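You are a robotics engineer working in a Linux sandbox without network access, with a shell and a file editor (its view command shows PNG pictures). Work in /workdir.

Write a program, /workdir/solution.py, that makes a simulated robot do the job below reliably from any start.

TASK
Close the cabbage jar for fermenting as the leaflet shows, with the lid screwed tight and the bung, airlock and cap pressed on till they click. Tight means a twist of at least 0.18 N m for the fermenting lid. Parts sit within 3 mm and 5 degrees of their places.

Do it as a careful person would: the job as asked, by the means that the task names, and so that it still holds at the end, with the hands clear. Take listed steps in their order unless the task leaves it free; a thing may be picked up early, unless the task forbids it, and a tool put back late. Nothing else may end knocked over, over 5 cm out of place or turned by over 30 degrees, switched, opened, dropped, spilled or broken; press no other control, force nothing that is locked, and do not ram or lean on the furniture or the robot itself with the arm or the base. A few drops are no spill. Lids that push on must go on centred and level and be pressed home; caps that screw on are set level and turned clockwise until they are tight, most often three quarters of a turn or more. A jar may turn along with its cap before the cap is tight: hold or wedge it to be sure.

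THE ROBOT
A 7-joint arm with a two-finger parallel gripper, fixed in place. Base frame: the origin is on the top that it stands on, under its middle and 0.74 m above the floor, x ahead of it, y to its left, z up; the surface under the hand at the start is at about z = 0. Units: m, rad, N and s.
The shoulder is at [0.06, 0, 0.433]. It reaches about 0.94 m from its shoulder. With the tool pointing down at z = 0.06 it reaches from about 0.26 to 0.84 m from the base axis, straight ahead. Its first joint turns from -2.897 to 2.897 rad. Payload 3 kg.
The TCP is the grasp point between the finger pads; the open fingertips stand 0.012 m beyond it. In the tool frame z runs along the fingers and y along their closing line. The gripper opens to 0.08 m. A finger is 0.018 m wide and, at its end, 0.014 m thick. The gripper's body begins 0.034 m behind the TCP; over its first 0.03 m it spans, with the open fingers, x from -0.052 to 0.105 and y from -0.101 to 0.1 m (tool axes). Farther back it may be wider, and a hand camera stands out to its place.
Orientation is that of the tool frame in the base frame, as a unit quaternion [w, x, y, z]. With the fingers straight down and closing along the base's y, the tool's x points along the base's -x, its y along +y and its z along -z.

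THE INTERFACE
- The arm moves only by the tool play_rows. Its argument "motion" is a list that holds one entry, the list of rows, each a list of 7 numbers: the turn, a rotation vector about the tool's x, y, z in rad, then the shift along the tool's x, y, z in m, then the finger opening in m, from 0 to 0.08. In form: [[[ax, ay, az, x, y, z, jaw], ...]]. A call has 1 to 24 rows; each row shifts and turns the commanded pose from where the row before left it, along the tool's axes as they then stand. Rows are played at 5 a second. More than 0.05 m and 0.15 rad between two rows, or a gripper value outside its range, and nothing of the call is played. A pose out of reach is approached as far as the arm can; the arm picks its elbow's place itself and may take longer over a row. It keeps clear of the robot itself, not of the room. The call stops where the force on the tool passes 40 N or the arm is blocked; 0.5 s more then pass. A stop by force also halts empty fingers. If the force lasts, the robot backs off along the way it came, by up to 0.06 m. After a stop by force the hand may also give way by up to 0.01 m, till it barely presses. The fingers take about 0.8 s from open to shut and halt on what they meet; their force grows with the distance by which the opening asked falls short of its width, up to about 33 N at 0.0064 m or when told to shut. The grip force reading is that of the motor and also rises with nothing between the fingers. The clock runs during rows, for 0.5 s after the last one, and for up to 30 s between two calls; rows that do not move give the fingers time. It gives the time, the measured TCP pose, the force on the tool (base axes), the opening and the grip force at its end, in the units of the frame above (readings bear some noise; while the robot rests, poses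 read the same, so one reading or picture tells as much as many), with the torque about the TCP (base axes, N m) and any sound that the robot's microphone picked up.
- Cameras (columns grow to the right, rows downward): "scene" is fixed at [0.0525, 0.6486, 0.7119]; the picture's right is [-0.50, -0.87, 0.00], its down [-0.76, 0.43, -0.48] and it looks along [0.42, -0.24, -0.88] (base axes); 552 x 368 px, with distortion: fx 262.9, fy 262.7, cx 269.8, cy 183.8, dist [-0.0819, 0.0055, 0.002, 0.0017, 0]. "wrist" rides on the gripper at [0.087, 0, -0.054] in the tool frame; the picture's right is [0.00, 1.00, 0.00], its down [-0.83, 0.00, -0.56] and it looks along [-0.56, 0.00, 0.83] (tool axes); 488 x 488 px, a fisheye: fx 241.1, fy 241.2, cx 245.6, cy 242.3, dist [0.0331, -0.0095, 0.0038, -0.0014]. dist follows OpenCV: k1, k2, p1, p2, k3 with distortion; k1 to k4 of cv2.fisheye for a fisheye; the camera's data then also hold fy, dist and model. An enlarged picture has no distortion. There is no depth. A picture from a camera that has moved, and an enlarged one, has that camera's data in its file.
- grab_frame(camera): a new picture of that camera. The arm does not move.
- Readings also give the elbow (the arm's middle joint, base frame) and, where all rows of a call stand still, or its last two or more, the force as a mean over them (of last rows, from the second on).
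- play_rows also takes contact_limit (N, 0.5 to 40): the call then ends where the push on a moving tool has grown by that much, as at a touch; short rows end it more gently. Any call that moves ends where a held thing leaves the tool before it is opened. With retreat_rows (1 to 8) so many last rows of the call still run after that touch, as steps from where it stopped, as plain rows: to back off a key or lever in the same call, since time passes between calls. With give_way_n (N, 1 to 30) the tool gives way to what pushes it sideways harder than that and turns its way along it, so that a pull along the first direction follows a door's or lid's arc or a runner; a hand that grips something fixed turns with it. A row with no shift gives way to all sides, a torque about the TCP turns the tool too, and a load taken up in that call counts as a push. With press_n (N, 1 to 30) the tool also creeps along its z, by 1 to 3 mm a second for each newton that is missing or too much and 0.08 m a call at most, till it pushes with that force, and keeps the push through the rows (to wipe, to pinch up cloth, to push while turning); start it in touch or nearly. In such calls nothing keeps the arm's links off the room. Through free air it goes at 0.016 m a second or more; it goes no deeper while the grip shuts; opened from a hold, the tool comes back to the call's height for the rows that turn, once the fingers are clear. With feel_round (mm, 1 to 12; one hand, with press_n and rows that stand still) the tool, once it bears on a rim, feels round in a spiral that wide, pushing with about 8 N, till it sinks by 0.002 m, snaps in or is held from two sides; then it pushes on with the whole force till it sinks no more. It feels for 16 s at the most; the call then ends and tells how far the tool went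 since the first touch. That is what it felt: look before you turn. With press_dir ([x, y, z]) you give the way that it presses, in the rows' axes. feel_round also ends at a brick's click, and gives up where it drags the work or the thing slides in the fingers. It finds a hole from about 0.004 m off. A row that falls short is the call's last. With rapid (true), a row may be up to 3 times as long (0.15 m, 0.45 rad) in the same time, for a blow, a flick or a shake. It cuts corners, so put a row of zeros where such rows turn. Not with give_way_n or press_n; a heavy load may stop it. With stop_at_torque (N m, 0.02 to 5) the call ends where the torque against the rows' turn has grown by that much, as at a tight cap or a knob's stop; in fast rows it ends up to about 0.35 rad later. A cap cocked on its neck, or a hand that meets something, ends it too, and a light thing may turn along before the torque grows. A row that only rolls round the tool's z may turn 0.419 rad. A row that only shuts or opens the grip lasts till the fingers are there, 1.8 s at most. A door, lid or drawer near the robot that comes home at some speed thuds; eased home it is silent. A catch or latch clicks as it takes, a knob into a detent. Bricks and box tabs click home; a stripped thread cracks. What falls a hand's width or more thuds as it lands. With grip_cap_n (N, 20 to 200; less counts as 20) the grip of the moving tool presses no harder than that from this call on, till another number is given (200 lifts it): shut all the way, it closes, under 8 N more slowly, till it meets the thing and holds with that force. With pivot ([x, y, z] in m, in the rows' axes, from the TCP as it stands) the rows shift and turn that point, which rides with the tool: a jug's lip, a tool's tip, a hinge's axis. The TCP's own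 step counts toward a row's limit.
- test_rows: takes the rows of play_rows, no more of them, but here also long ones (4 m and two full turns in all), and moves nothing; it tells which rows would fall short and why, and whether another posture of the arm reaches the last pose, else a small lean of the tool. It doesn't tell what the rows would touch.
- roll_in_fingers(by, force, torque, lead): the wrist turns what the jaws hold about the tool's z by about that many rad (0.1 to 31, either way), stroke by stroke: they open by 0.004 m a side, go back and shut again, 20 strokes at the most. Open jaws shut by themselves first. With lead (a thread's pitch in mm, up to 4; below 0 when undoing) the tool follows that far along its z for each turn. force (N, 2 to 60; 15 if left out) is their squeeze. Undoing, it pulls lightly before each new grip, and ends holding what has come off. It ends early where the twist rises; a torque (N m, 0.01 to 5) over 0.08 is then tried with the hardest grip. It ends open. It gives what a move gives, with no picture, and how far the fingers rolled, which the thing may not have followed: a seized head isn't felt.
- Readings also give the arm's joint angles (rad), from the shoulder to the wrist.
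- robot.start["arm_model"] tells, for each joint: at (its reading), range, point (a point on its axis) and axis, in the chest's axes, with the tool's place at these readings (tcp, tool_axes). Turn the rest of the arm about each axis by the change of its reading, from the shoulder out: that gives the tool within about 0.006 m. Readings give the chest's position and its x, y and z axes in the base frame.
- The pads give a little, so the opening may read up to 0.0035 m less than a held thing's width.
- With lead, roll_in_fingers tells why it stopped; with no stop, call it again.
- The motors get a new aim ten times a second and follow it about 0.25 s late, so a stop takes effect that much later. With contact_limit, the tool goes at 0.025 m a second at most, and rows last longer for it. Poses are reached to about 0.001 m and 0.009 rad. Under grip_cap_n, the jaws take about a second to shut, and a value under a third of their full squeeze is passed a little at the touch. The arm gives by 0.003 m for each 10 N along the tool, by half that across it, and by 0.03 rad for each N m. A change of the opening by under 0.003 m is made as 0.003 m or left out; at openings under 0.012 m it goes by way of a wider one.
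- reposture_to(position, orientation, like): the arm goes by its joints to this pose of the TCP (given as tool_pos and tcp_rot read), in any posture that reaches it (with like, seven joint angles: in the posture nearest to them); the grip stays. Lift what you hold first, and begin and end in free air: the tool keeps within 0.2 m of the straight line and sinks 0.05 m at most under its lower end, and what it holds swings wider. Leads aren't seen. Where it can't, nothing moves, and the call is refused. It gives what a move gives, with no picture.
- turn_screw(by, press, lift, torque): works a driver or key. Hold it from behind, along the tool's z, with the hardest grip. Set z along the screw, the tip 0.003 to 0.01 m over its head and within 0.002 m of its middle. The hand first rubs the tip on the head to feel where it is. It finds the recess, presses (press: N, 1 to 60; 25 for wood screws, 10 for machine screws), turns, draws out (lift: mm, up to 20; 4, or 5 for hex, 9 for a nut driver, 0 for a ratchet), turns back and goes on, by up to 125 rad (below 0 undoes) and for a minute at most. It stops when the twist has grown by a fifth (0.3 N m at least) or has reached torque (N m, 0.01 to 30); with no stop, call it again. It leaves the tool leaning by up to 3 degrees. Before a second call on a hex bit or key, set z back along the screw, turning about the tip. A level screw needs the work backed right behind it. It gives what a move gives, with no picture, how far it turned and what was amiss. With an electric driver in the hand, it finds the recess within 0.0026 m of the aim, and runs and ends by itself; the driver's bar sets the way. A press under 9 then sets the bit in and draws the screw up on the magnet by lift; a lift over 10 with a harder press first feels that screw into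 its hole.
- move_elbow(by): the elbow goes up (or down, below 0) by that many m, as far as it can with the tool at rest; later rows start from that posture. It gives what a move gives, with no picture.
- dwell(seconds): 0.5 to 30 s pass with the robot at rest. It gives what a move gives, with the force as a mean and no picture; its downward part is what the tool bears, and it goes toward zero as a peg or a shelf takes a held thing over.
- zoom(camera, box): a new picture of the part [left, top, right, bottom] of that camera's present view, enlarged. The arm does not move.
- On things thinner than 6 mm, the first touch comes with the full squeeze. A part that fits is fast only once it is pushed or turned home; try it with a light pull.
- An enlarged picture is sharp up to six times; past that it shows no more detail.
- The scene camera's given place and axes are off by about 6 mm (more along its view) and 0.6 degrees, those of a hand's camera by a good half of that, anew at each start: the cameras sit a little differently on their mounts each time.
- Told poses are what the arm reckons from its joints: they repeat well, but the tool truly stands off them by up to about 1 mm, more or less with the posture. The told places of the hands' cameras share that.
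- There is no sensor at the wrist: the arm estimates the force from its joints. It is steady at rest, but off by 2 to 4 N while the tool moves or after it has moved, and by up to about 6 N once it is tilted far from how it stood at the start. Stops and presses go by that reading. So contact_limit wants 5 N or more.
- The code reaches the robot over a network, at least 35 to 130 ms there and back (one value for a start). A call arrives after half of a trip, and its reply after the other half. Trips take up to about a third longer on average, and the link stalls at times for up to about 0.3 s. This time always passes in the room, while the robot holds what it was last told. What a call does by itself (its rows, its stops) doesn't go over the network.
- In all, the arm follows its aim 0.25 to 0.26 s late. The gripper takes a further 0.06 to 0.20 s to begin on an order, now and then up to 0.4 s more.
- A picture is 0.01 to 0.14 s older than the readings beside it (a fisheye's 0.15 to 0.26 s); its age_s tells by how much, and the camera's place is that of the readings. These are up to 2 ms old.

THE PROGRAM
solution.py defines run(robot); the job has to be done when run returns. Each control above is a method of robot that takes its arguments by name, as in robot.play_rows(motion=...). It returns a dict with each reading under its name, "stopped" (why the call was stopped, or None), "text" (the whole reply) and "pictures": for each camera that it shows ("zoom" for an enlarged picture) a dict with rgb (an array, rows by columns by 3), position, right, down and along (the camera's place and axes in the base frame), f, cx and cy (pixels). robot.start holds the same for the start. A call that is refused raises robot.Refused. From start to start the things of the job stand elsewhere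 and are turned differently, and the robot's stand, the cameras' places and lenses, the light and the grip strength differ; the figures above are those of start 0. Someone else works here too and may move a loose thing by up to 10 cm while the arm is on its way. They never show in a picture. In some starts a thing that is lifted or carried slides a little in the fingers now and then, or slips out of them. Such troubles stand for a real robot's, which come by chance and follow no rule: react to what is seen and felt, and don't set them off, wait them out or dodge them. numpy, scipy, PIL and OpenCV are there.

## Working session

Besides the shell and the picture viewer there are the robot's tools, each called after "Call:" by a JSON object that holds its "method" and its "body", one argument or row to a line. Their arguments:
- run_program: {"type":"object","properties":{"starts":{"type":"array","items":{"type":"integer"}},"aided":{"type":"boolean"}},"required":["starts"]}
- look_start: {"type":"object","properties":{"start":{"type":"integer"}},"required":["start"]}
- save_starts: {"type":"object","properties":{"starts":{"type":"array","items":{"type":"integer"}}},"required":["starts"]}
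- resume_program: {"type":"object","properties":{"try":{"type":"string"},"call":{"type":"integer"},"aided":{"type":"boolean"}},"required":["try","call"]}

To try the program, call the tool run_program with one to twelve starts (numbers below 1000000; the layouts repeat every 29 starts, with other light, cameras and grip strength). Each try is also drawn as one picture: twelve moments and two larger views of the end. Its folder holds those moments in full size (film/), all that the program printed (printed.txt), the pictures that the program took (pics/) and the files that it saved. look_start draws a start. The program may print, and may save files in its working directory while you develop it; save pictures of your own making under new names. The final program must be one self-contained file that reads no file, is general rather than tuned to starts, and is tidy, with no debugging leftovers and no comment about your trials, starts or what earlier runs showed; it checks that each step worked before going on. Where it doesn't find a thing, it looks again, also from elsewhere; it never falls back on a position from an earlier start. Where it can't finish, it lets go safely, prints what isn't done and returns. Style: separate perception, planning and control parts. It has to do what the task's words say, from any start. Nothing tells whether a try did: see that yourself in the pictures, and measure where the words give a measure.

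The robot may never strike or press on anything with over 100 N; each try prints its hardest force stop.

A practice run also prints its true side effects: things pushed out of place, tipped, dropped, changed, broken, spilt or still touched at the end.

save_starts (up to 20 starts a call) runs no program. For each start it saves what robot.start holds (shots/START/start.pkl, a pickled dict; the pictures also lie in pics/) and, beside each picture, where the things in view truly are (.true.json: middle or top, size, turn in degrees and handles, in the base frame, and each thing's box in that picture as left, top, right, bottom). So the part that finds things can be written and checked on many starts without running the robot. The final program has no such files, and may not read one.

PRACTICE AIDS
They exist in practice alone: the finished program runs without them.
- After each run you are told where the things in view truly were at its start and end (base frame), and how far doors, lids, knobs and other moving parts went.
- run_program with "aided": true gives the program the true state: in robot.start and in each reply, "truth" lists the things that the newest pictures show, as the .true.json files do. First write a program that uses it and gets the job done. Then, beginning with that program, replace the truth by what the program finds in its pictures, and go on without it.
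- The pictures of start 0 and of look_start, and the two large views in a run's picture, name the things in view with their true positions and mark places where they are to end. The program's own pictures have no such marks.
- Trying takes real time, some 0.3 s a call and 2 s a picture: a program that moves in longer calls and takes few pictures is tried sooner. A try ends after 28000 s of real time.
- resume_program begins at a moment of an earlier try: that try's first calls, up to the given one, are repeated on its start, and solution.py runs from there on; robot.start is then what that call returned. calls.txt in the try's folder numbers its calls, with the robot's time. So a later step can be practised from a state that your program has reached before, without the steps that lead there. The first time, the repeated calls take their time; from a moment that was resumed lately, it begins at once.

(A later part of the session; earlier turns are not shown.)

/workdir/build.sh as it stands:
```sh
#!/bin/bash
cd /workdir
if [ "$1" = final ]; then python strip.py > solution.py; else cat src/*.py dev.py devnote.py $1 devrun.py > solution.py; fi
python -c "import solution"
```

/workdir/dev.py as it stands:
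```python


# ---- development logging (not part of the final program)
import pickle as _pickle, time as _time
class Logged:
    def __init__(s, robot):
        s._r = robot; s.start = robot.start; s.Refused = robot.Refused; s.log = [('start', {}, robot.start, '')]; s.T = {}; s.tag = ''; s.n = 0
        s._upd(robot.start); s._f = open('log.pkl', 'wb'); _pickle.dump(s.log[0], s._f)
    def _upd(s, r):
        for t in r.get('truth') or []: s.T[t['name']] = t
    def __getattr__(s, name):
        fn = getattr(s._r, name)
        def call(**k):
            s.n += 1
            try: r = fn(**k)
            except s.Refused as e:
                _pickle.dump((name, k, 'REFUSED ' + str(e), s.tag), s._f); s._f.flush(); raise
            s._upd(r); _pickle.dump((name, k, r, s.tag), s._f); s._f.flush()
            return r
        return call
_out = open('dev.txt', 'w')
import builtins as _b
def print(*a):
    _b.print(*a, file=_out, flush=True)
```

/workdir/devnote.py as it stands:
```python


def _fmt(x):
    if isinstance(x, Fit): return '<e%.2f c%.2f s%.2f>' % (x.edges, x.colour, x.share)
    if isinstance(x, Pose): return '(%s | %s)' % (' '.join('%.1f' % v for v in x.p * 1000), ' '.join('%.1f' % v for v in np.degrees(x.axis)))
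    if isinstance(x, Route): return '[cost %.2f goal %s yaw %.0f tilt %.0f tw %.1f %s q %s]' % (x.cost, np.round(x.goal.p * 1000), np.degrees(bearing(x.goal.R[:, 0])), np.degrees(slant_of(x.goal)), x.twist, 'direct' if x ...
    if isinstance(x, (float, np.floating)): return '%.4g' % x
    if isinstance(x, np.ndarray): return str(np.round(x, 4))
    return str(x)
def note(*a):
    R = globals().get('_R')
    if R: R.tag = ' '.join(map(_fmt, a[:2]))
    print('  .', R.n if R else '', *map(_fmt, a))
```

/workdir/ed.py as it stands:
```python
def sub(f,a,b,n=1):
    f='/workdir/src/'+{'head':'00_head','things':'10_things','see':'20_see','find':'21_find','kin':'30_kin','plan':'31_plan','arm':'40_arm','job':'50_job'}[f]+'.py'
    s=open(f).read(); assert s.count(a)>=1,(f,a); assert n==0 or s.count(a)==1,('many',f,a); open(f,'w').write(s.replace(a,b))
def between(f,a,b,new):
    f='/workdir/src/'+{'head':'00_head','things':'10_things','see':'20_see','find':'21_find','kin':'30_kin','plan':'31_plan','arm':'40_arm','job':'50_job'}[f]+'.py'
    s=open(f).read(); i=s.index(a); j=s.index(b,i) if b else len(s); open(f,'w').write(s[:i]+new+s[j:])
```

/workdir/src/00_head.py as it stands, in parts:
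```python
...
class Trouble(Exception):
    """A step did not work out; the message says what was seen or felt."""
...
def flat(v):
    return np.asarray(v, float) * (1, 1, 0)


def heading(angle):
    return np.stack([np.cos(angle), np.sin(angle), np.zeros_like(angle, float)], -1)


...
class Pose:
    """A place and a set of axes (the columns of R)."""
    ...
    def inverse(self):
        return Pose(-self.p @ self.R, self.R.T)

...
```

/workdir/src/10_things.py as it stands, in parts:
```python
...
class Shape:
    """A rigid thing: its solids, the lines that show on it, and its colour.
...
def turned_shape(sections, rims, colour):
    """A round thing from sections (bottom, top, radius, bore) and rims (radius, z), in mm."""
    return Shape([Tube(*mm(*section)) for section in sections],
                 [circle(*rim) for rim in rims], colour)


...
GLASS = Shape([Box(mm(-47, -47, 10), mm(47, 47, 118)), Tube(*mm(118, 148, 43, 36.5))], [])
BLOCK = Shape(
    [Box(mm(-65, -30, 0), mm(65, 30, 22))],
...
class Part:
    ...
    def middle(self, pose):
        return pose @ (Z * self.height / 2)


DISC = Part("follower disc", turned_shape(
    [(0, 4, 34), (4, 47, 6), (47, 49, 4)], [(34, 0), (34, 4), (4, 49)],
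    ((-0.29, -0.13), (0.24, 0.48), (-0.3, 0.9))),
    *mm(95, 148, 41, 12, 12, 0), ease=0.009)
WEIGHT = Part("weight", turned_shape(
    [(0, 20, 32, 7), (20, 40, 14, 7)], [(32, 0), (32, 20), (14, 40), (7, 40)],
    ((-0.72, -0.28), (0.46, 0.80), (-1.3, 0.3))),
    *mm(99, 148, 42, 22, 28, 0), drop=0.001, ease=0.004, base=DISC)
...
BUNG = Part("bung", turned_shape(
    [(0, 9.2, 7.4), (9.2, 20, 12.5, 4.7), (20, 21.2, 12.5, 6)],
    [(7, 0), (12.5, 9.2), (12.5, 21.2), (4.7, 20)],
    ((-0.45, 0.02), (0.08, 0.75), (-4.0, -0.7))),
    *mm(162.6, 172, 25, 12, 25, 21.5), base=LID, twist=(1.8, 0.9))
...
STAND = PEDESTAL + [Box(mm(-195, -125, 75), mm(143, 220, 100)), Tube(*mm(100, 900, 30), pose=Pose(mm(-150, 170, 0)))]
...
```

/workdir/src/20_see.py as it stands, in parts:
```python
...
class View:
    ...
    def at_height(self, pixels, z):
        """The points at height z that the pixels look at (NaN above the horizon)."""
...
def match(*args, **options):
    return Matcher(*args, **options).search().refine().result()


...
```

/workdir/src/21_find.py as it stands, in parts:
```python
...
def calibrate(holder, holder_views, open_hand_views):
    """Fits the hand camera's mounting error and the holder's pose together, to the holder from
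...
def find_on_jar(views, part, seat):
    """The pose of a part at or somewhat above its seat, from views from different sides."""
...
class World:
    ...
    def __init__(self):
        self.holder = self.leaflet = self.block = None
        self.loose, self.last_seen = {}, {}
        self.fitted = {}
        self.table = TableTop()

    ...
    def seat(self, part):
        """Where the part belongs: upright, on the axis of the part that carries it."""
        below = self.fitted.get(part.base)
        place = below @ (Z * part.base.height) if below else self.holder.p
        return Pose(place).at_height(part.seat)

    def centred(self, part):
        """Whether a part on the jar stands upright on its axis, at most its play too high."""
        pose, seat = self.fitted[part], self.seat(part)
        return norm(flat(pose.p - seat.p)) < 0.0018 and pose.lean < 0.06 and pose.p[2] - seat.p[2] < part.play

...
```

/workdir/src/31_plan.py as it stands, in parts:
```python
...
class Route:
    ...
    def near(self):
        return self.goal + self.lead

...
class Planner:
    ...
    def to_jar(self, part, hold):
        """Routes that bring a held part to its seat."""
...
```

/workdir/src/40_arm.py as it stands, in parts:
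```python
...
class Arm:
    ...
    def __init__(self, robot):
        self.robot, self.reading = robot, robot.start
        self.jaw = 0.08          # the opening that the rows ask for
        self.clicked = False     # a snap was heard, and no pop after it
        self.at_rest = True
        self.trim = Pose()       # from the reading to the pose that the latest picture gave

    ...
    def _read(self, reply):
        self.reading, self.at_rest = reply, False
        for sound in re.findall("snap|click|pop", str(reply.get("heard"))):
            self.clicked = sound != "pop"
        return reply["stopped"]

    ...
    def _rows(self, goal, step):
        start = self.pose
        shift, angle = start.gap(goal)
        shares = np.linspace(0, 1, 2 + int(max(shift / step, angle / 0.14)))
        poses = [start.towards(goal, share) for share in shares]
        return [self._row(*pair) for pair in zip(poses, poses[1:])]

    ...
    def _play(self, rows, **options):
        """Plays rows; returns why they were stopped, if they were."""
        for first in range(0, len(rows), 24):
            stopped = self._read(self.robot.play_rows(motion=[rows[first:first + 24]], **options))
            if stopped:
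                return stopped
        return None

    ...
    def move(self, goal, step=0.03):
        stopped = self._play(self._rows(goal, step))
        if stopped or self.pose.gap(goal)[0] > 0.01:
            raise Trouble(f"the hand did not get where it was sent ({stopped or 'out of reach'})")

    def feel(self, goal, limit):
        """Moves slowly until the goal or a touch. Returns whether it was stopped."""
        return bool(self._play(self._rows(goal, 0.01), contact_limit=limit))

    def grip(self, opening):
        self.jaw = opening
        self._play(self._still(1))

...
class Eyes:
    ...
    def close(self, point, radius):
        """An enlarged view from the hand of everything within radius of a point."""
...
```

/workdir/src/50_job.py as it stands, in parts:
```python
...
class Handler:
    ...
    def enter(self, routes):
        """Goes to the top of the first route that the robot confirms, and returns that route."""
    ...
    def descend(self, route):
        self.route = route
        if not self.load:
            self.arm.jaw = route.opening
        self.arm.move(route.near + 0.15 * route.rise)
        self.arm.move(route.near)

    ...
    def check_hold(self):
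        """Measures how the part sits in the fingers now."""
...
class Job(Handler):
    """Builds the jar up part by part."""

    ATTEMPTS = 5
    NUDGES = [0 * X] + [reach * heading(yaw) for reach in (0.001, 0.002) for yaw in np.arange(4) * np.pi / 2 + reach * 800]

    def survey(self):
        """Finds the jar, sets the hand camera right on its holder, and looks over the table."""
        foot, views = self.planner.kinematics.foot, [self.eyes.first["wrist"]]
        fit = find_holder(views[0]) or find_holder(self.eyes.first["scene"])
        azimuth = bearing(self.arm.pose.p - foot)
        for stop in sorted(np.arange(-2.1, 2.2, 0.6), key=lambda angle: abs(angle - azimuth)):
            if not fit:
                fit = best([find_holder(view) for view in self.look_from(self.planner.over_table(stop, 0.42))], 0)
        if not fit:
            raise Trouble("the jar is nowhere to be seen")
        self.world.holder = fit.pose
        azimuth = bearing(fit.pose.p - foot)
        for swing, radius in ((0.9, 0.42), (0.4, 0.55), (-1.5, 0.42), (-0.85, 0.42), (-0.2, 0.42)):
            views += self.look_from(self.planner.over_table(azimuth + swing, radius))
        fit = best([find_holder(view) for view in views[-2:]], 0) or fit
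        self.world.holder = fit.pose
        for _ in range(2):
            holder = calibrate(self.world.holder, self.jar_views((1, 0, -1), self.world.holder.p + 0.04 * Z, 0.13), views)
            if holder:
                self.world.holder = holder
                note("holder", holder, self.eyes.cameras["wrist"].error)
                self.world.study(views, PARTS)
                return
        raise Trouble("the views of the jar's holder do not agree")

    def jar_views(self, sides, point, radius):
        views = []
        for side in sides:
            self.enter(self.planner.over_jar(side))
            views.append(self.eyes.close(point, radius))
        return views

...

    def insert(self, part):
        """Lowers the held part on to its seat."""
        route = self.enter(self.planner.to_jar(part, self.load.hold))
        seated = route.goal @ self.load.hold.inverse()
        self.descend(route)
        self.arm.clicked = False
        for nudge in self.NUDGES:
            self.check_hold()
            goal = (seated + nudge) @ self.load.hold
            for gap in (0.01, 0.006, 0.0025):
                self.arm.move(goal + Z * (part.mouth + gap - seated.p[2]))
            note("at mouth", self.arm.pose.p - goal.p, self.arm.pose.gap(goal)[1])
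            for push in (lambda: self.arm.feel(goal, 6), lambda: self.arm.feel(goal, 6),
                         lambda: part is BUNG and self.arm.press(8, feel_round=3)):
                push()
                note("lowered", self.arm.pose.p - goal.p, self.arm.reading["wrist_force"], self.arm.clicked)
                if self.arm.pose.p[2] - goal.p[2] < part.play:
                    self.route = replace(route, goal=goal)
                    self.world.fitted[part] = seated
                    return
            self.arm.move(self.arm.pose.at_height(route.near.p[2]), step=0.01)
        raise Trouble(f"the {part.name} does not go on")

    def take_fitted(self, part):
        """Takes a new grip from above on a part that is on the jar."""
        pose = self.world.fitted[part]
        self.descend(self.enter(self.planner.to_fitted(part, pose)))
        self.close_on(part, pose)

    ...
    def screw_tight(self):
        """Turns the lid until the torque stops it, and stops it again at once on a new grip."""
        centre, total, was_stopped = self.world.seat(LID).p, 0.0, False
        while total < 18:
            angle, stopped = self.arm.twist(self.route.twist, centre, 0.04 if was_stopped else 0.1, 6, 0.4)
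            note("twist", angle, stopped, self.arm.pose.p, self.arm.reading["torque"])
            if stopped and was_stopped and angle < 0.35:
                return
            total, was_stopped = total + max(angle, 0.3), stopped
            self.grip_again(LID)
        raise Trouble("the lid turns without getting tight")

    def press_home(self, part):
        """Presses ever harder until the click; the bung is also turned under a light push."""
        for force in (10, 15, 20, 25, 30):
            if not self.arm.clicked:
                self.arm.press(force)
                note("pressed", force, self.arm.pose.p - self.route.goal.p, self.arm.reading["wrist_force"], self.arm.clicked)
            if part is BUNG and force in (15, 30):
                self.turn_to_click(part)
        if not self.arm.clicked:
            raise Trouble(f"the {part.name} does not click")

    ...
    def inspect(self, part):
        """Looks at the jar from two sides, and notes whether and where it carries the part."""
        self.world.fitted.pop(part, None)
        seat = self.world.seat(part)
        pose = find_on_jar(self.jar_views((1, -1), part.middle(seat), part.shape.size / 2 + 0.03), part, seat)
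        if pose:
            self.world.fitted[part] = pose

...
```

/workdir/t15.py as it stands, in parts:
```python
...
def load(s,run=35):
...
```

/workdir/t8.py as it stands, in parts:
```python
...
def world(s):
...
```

View /workdir/tmp/m1.png

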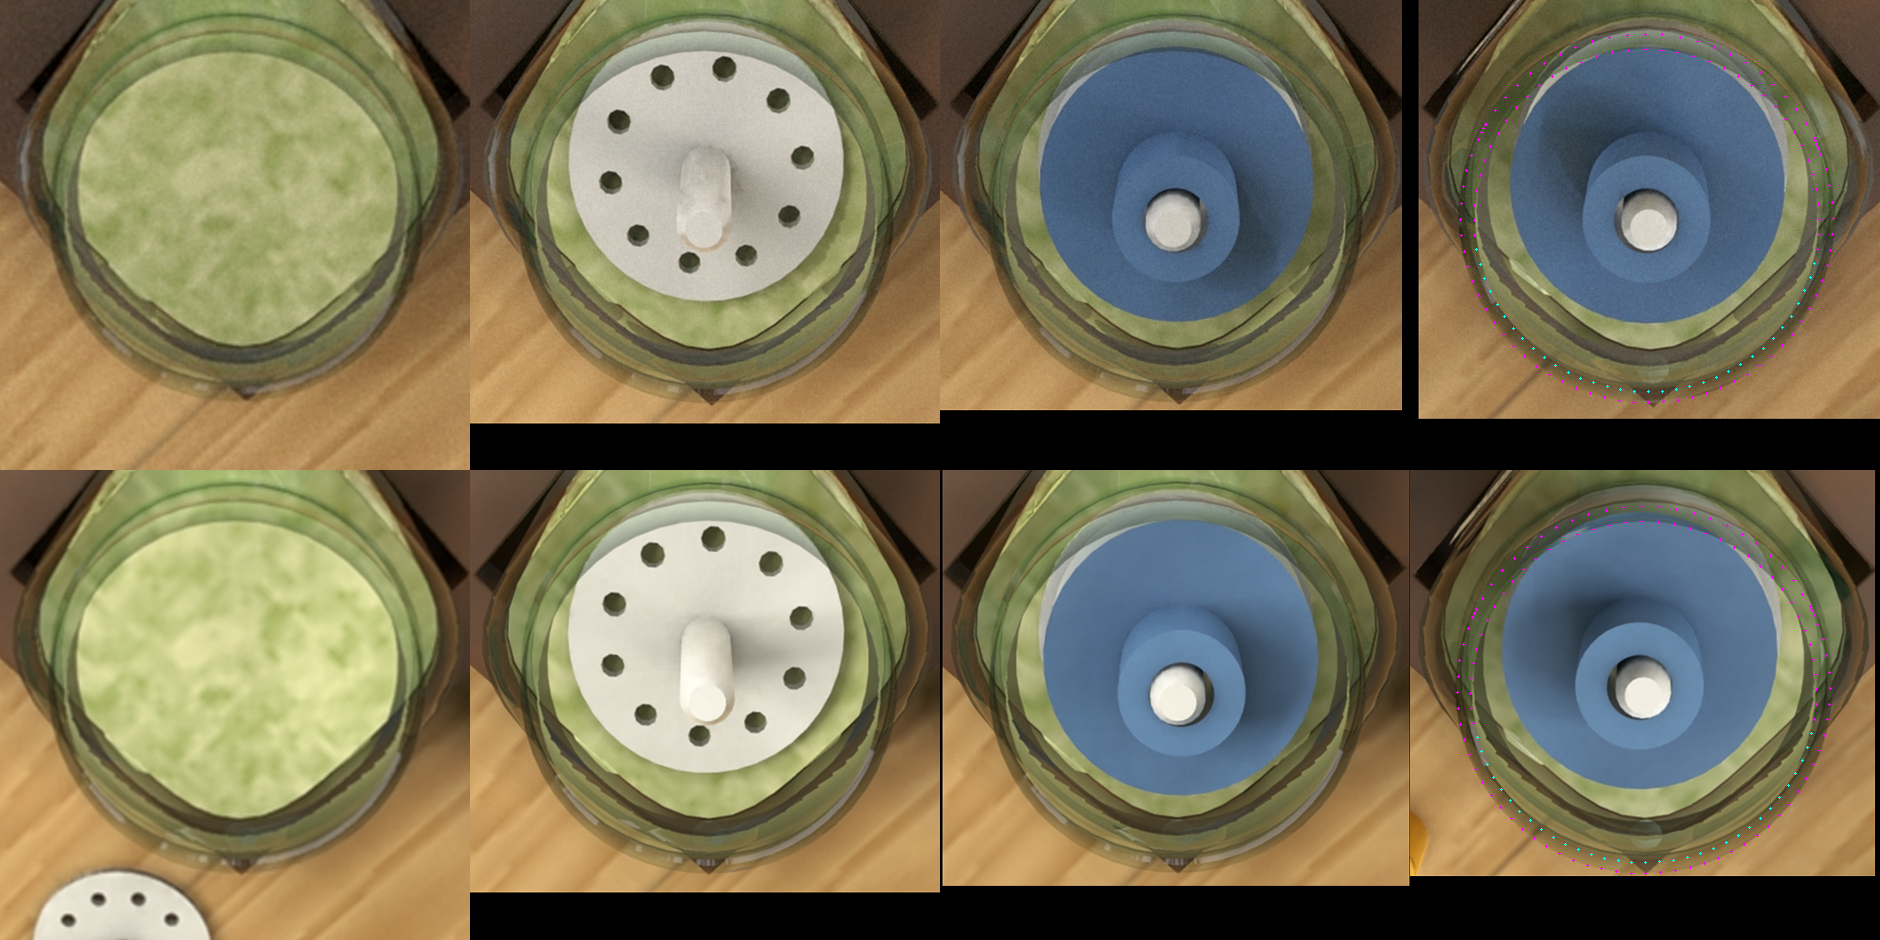

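```bash
cd /workdir; python - <<'E'
from ed import *
sub('things','''BLOCK = Shape(''','''NECK = turned_shape([(140, 148, 39.6, 36.7)], [(39.6, 148), (36.7, 148)], None)
BLOCK = Shape(''')
sub('find','''        self.holder = self.leaflet = self.block = None
''','''        self.holder = self.neck = self.leaflet = self.block = None
''')
sub('find','if below else self.holder.p','if below else self.neck.p')
sub('find','''    def centred(self''','''    def see_neck(self, views):
        """Measures the jar's own axis; the jar has some play in its holder."""
        guess = Pose(flat(self.holder.p))
        fit = match(views, NECK, guess, (0.001, 0.001, 0.0005, 0, 0, 0))
        note("neck", fit, guess.inverse() @ fit.pose)
        self.neck = fit.pose if fit.edges > 0.35 else self.neck or guess

    def centred(self''')
sub('job','''            holder = calibrate(self.world.holder, self.jar_views((1, 0, -1), self.world.holder.p + 0.04 * Z, 0.13), views)
            if holder:
                self.world.holder = holder
''','''            close = self.jar_views((1, 0, -1), self.world.holder.p + 0.04 * Z, 0.13)
            holder = calibrate(self.world.holder, close, views)
            if holder:
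                self.world.holder = holder
                self.world.see_neck(close[::2])
''')
sub('job','''        pose = find_on_jar(self.jar_views((1, -1), part.middle(seat), part.shape.size / 2 + 0.03), part, seat)
''','''        views = self.jar_views((1, -1), part.middle(seat), part.shape.size / 2 + 0.035)
        if part in (DISC, WEIGHT):
            self.world.see_neck(views)
        pose = find_on_jar(views, part, seat)
''')
between('job','    NUDGES =','    def survey','''    NUDGES = [0.00055 * np.sqrt(k) * heading(2.4 * k) for k in range(10)]

''')
between('job','    def insert(self','    def take_fitted','''    def insert(self, part):
        """Lowers the held part on to its seat; where it sticks, tries again a little to the side."""
        route = self.enter(self.planner.to_jar(part, self.load.hold))
        seated = route.goal @ self.load.hold.inverse()
        self.descend(route)
        self.arm.clicked = False
        for nudge in self.NUDGES:
            self.check_hold()
            goal, above = (seated + nudge) @ self.load.hold, part.mouth - seated.p[2]
            self.arm.move(goal + Z * (above + 0.011))
            if self.arm.pose.gap(goal)[1] < 0.012:
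                goal = Pose(seated.p + nudge, self.arm.pose.R @ self.load.hold.R.T) @ self.load.hold
            for gap in (0.008, 0.005, 0.0025):
                self.arm.move(goal + Z * (above + gap))
            note("at mouth", (self.arm.pose.p - goal.p) * 1000, (self.arm.pose @ self.load.hold.inverse()).lean)
            for _ in range(2):
                self.arm.feel(goal, 6)
                note("lowered", (self.arm.pose.p - goal.p) * 1000, self.arm.reading["wrist_force"], self.arm.clicked)
                if self.arm.pose.p[2] - goal.p[2] < part.play:
                    self.route = replace(route, goal=goal)
                    self.world.fitted[part] = seated
                    return
            self.arm.move(self.arm.pose.at_height(route.near.p[2]), step=0.01)
        raise Trouble(f"the {part.name} does not go on")

''')
sub('job','0.04 if was_stopped else 0.1, 6, 0.4)','*((0.04, 6, 0.5) if was_stopped else (0.1, 6, 0.4)))')
sub('job','''        for force in (10, 15, 20, 25, 30):
''','''        if part is BUNG:
            self.arm.grip(0.012)
            note("hard grip", self.arm.opening, self.arm.reading["grasp_force"])
        for force in (10, 15, 20, 25, 30):
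''')
sub('arm','''        self.trim = Pose()  ''','''        self.lag = np.zeros(3)   # how far the last short move ended from its goal
        self.trim = Pose()  ''')
sub('arm','''        self.reading, self.at_rest = reply, False
''','''        self.reading, self.at_rest, self.lag = reply, False, np.zeros(3)
''')
sub('arm','''        start = self.pose
        shift, angle = start.gap(goal)
''','''        start = self.pose + -self.lag / 2
        shift, angle = start.gap(goal)
''')
sub('arm','''        stopped = self._play(self._rows(goal, step))
        if stopped or self.pose.gap(goal)[0] > 0.01:
            raise Trouble(f"the hand did not get where it was sent ({stopped or 'out of reach'})")
''','''        short = self.pose.gap(goal)[0] < 0.005
        stopped = self._play(self._rows(goal, step))
        if stopped or self.pose.gap(goal)[0] > 0.01:
            raise Trouble(f"the hand did not get where it was sent ({stopped or 'out of reach'})")
        self.lag = (self.pose.p - goal.p) * short
''')
E
cat > devrun.py <<'E'

import io as _io
_KEEP = {k: v for k, v in list(globals().items()) if isinstance(v, (Part, Shape))}
_KEEP.update({'STAND%d' % i: s for i, s in enumerate(STAND)})
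def _dump(job, path):
    ids = {id(v): k for k, v in _KEEP.items()}; ids[id(job.arm.robot)] = 'robot'
    class P(_pickle.Pickler):
        def persistent_id(s, o):
            if isinstance(o, type) and o.__module__ == __name__: return 'class:' + o.__name__
            return ids.get(id(o))
    for v in job.eyes.first.values(): v.cache = {}
    with open(path, 'wb') as f: P(f).dump(job)
def _load(path, robot):
    class U(_pickle.Unpickler):
        def persistent_load(s, k): return robot if k == 'robot' else globals()[k[6:]] if k.startswith('class:') else _KEEP[k]
    job = U(open(path, 'rb')).load(); job.arm.at_rest = False
    return job
if 'Job' in globals():
    _complete = Job.complete
    def _c(job, part):
        _dump(job, 'ckpt_%s.pkl' % part.name.split()[-1]); return _complete(job, part)
    Job.complete = _c
_run = run
def run(robot):
    import traceback, time
    robot = Logged(robot)
    globals()['_R'] = robot
    t0 = time.process_time()
    try: _run(robot)
    except Exception:
        print(traceback.format_exc()); _b.print('CRASH', traceback.format_exc()[-600:])
    note('cpu', time.process_time() - t0)
    _b.print(*[l.strip()[:110] for l in open('dev.txt') if not l.startswith('  .')][-6:], sep='\n')
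E
sed -i "s/if isinstance(x, np.ndarray): return str(np.round(x, 4))/if isinstance(x, np.ndarray): return '[%s]' % ' '.join('%g' % v for v in np.round(x.ravel(), 4 if abs(x).max() < 0.05 else 2))/" devnote.py
./build.sh
```

```text
(no output)
```

Call:
{"method": "run_program", "body": {
  "starts": [13,14,0,9],
  "aided": true
}}

```text
start 13: the program ran to its end; ended at 598 s after 418 calls; force stops 1, the hardest at 40 N; side effects: none; picture: runs/039_start13/film.png
truly, at the start (base frame, m): follower disc middle [0.487, -0.353, 0.025], turned -88.0 degrees; stoneware weight middle [0.778, -0.138, 0.02], turned -135.0 degrees; rim seal middle [0.526, -0.121, 0.006], turned 115.0 degrees; airlock bell middle [0.191, -0.236, 0.016], turned 126.0 degrees; fermenting lid middle [0.65, -0.352, 0.021], turned 87.0 degrees; rubber bung middle [0.126, -0.364, 0.011], turned -21.0 degrees; airlock middle [0.181, -0.357, 0.017], turned -150.0 degrees; airlock cap middle [-0.069, -0.36, 0.008], turned 46.0 degrees
truly, at the end (base frame, m): follower disc middle [0.36, -0.252, 0.119], turned 100.0 degrees; airlock bell middle [0.36, -0.253, 0.218], turned -96.0 degrees; fermenting lid middle [0.361, -0.255, 0.151], turned -13.0 degrees; rubber bung middle [0.361, -0.255, 0.173], turned 170.0 degrees; airlock middle [0.361, -0.255, 0.207], turned -31.0 degrees; airlock cap middle [-0.069, -0.36, 0.008], turned 46.0 degrees; cabbage jar middle [0.361, -0.255, 0.079], turned 177.0 degrees; leaflet middle [0.346, -0.537, 0.133], turned 175.0 degrees
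bell: the bell does not sit right
bell: the hand finds no clear way
bell: the hand finds no clear way
bell: the hand finds no clear way
bell: the hand finds no clear way
Stopped: the bell could not be put on. Not done: bell, cap.

start 14: the program ran to its end; ended at 574 s after 427 calls; force stops 0; side effects: kr bung is still touched; picture: runs/039_start14/film.png
truly, at the start (base frame, m): follower disc middle [0.551, 0.291, 0.025], turned 1.0 degrees; stoneware weight middle [0.474, 0.394, 0.02], turned -110.0 degrees; rim seal middle [0.623, 0.544, 0.006], turned 17.0 degrees; airlock bell middle [0.415, 0.047, 0.016], turned 68.0 degrees; fermenting lid middle [0.686, 0.198, 0.021], turned 36.0 degrees; rubber bung middle [0.405, 0.194, 0.011], turned 90.0 degrees; airlock middle [0.262, 0.031, 0.017], turned 57.0 degrees; airlock cap middle [0.375, -0.122, 0.008], turned -101.0 degrees; cabbage jar middle [0.506, 0.145, 0.079], turned -135.0 degrees
truly, at the end (base frame, m): follower disc middle [0.505, 0.145, 0.119], turned -59.0 degrees; stoneware weight middle [0.504, 0.144, 0.119], turned -143.0 degrees; airlock bell middle [0.415, 0.047, 0.016], turned 68.0 degrees; fermenting lid middle [0.506, 0.144, 0.151], turned 105.0 degrees; rubber bung middle [0.506, 0.147, 0.349], turned 111.0 degrees; airlock middle [0.262, 0.031, 0.017], turned 57.0 degrees; airlock cap middle [0.375, -0.122, 0.008], turned -101.0 degrees; cabbage jar middle [0.506, 0.144, 0.079], turned -135.0 degrees; leaflet middle [0.738, -0.023, 0.133], turned -142.0 degrees
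bung: the bung does not go on
bung: the bung does not go on
bung: the hand finds no clear way
bung: the hand finds no clear way
bung: the hand finds no clear way
Stopped: the bung could not be put on. Not done: bung, airlock, bell, cap.

start 0: the program ran to its end; ended at 467 s after 333 calls; force stops 0; side effects: kr bung is still touched; picture: runs/039_start0/film.png
truly, at the start (base frame, m): follower disc middle [0.067, 0.604, 0.025], turned 113.0 degrees; stoneware weight middle [0.248, 0.79, 0.02], turned -61.0 degrees; rim seal middle [0.034, 0.787, 0.006], turned 141.0 degrees; airlock bell middle [0.279, 0.345, 0.016], turned 39.0 degrees; fermenting lid middle [0.027, 0.479, 0.021], turned 175.0 degrees; rubber bung middle [0.198, 0.327, 0.011], turned 63.0 degrees; airlock middle [0.394, 0.377, 0.017], turned 112.0 degrees; airlock cap middle [0.408, 0.252, 0.008], turned -145.0 degrees; cabbage jar middle [0.255, 0.46, 0.079], turned -90.0 degrees; leaflet middle [0.588, 0.507, 0.133], turned -86.0 degrees
truly, at the end (base frame, m): follower disc middle [0.256, 0.459, 0.119], turned -87.0 degrees; stoneware weight middle [0.256, 0.458, 0.119], turned -52.0 degrees; airlock bell middle [0.279, 0.345, 0.016], turned 39.0 degrees; fermenting lid middle [0.255, 0.46, 0.151], turned -63.0 degrees; rubber bung middle [0.255, 0.459, 0.354], turned -143.0 degrees; airlock middle [0.394, 0.377, 0.017], turned 112.0 degrees; airlock cap middle [0.408, 0.252, 0.008], turned -145.0 degrees; cabbage jar middle [0.255, 0.46, 0.079], turned -95.0 degrees; leaflet middle [0.588, 0.507, 0.133], turned -86.0 degrees
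bung: the bung does not go on
bung: the hand finds no clear way
bung: the hand finds no clear way
bung: the hand finds no clear way
bung: the hand finds no clear way
Stopped: the bung could not be put on. Not done: bung, airlock, bell, cap.

start 9: the program ran to its end; ended at 469 s after 336 calls; force stops 0; side effects: kr bung is still touched; picture: runs/039_start9/film.png
truly, at the start (base frame, m): follower disc middle [0.537, 0.37, 0.025], turned 4.0 degrees; stoneware weight middle [0.556, 0.212, 0.02], turned 117.0 degrees; rim seal middle [0.726, 0.454, 0.006], turned -74.0 degrees; airlock bell middle [0.229, 0.016, 0.016], turned 22.0 degrees; fermenting lid middle [0.39, 0.235, 0.021], turned -76.0 degrees; rubber bung middle [0.339, 0.125, 0.011], turned -20.0 degrees; airlock middle [0.277, -0.277, 0.017], turned -50.0 degrees; airlock cap middle [0.391, -0.118, 0.008], turned -115.0 degrees
truly, at the end (base frame, m): follower disc middle [0.434, 0.075, 0.119], turned 27.0 degrees; stoneware weight middle [0.434, 0.075, 0.119], turned -91.0 degrees; airlock bell middle [0.229, 0.016, 0.016], turned 22.0 degrees; fermenting lid middle [0.435, 0.074, 0.151], turned -146.0 degrees; rubber bung middle [0.431, 0.072, 0.355], turned -143.0 degrees; airlock middle [0.277, -0.277, 0.017], turned -50.0 degrees; airlock cap middle [0.391, -0.118, 0.008], turned -115.0 degrees; cabbage jar middle [0.435, 0.074, 0.079], turned -139.0 degrees; leaflet middle [0.666, 0.001, 0.133], turned -145.0 degrees
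bung: the bung does not go on
bung: the hand finds no clear way
bung: the hand finds no clear way
bung: the hand finds no clear way
bung: the hand finds no clear way
Stopped: the bung could not be put on. Not done: bung, airlock, bell, cap.
```

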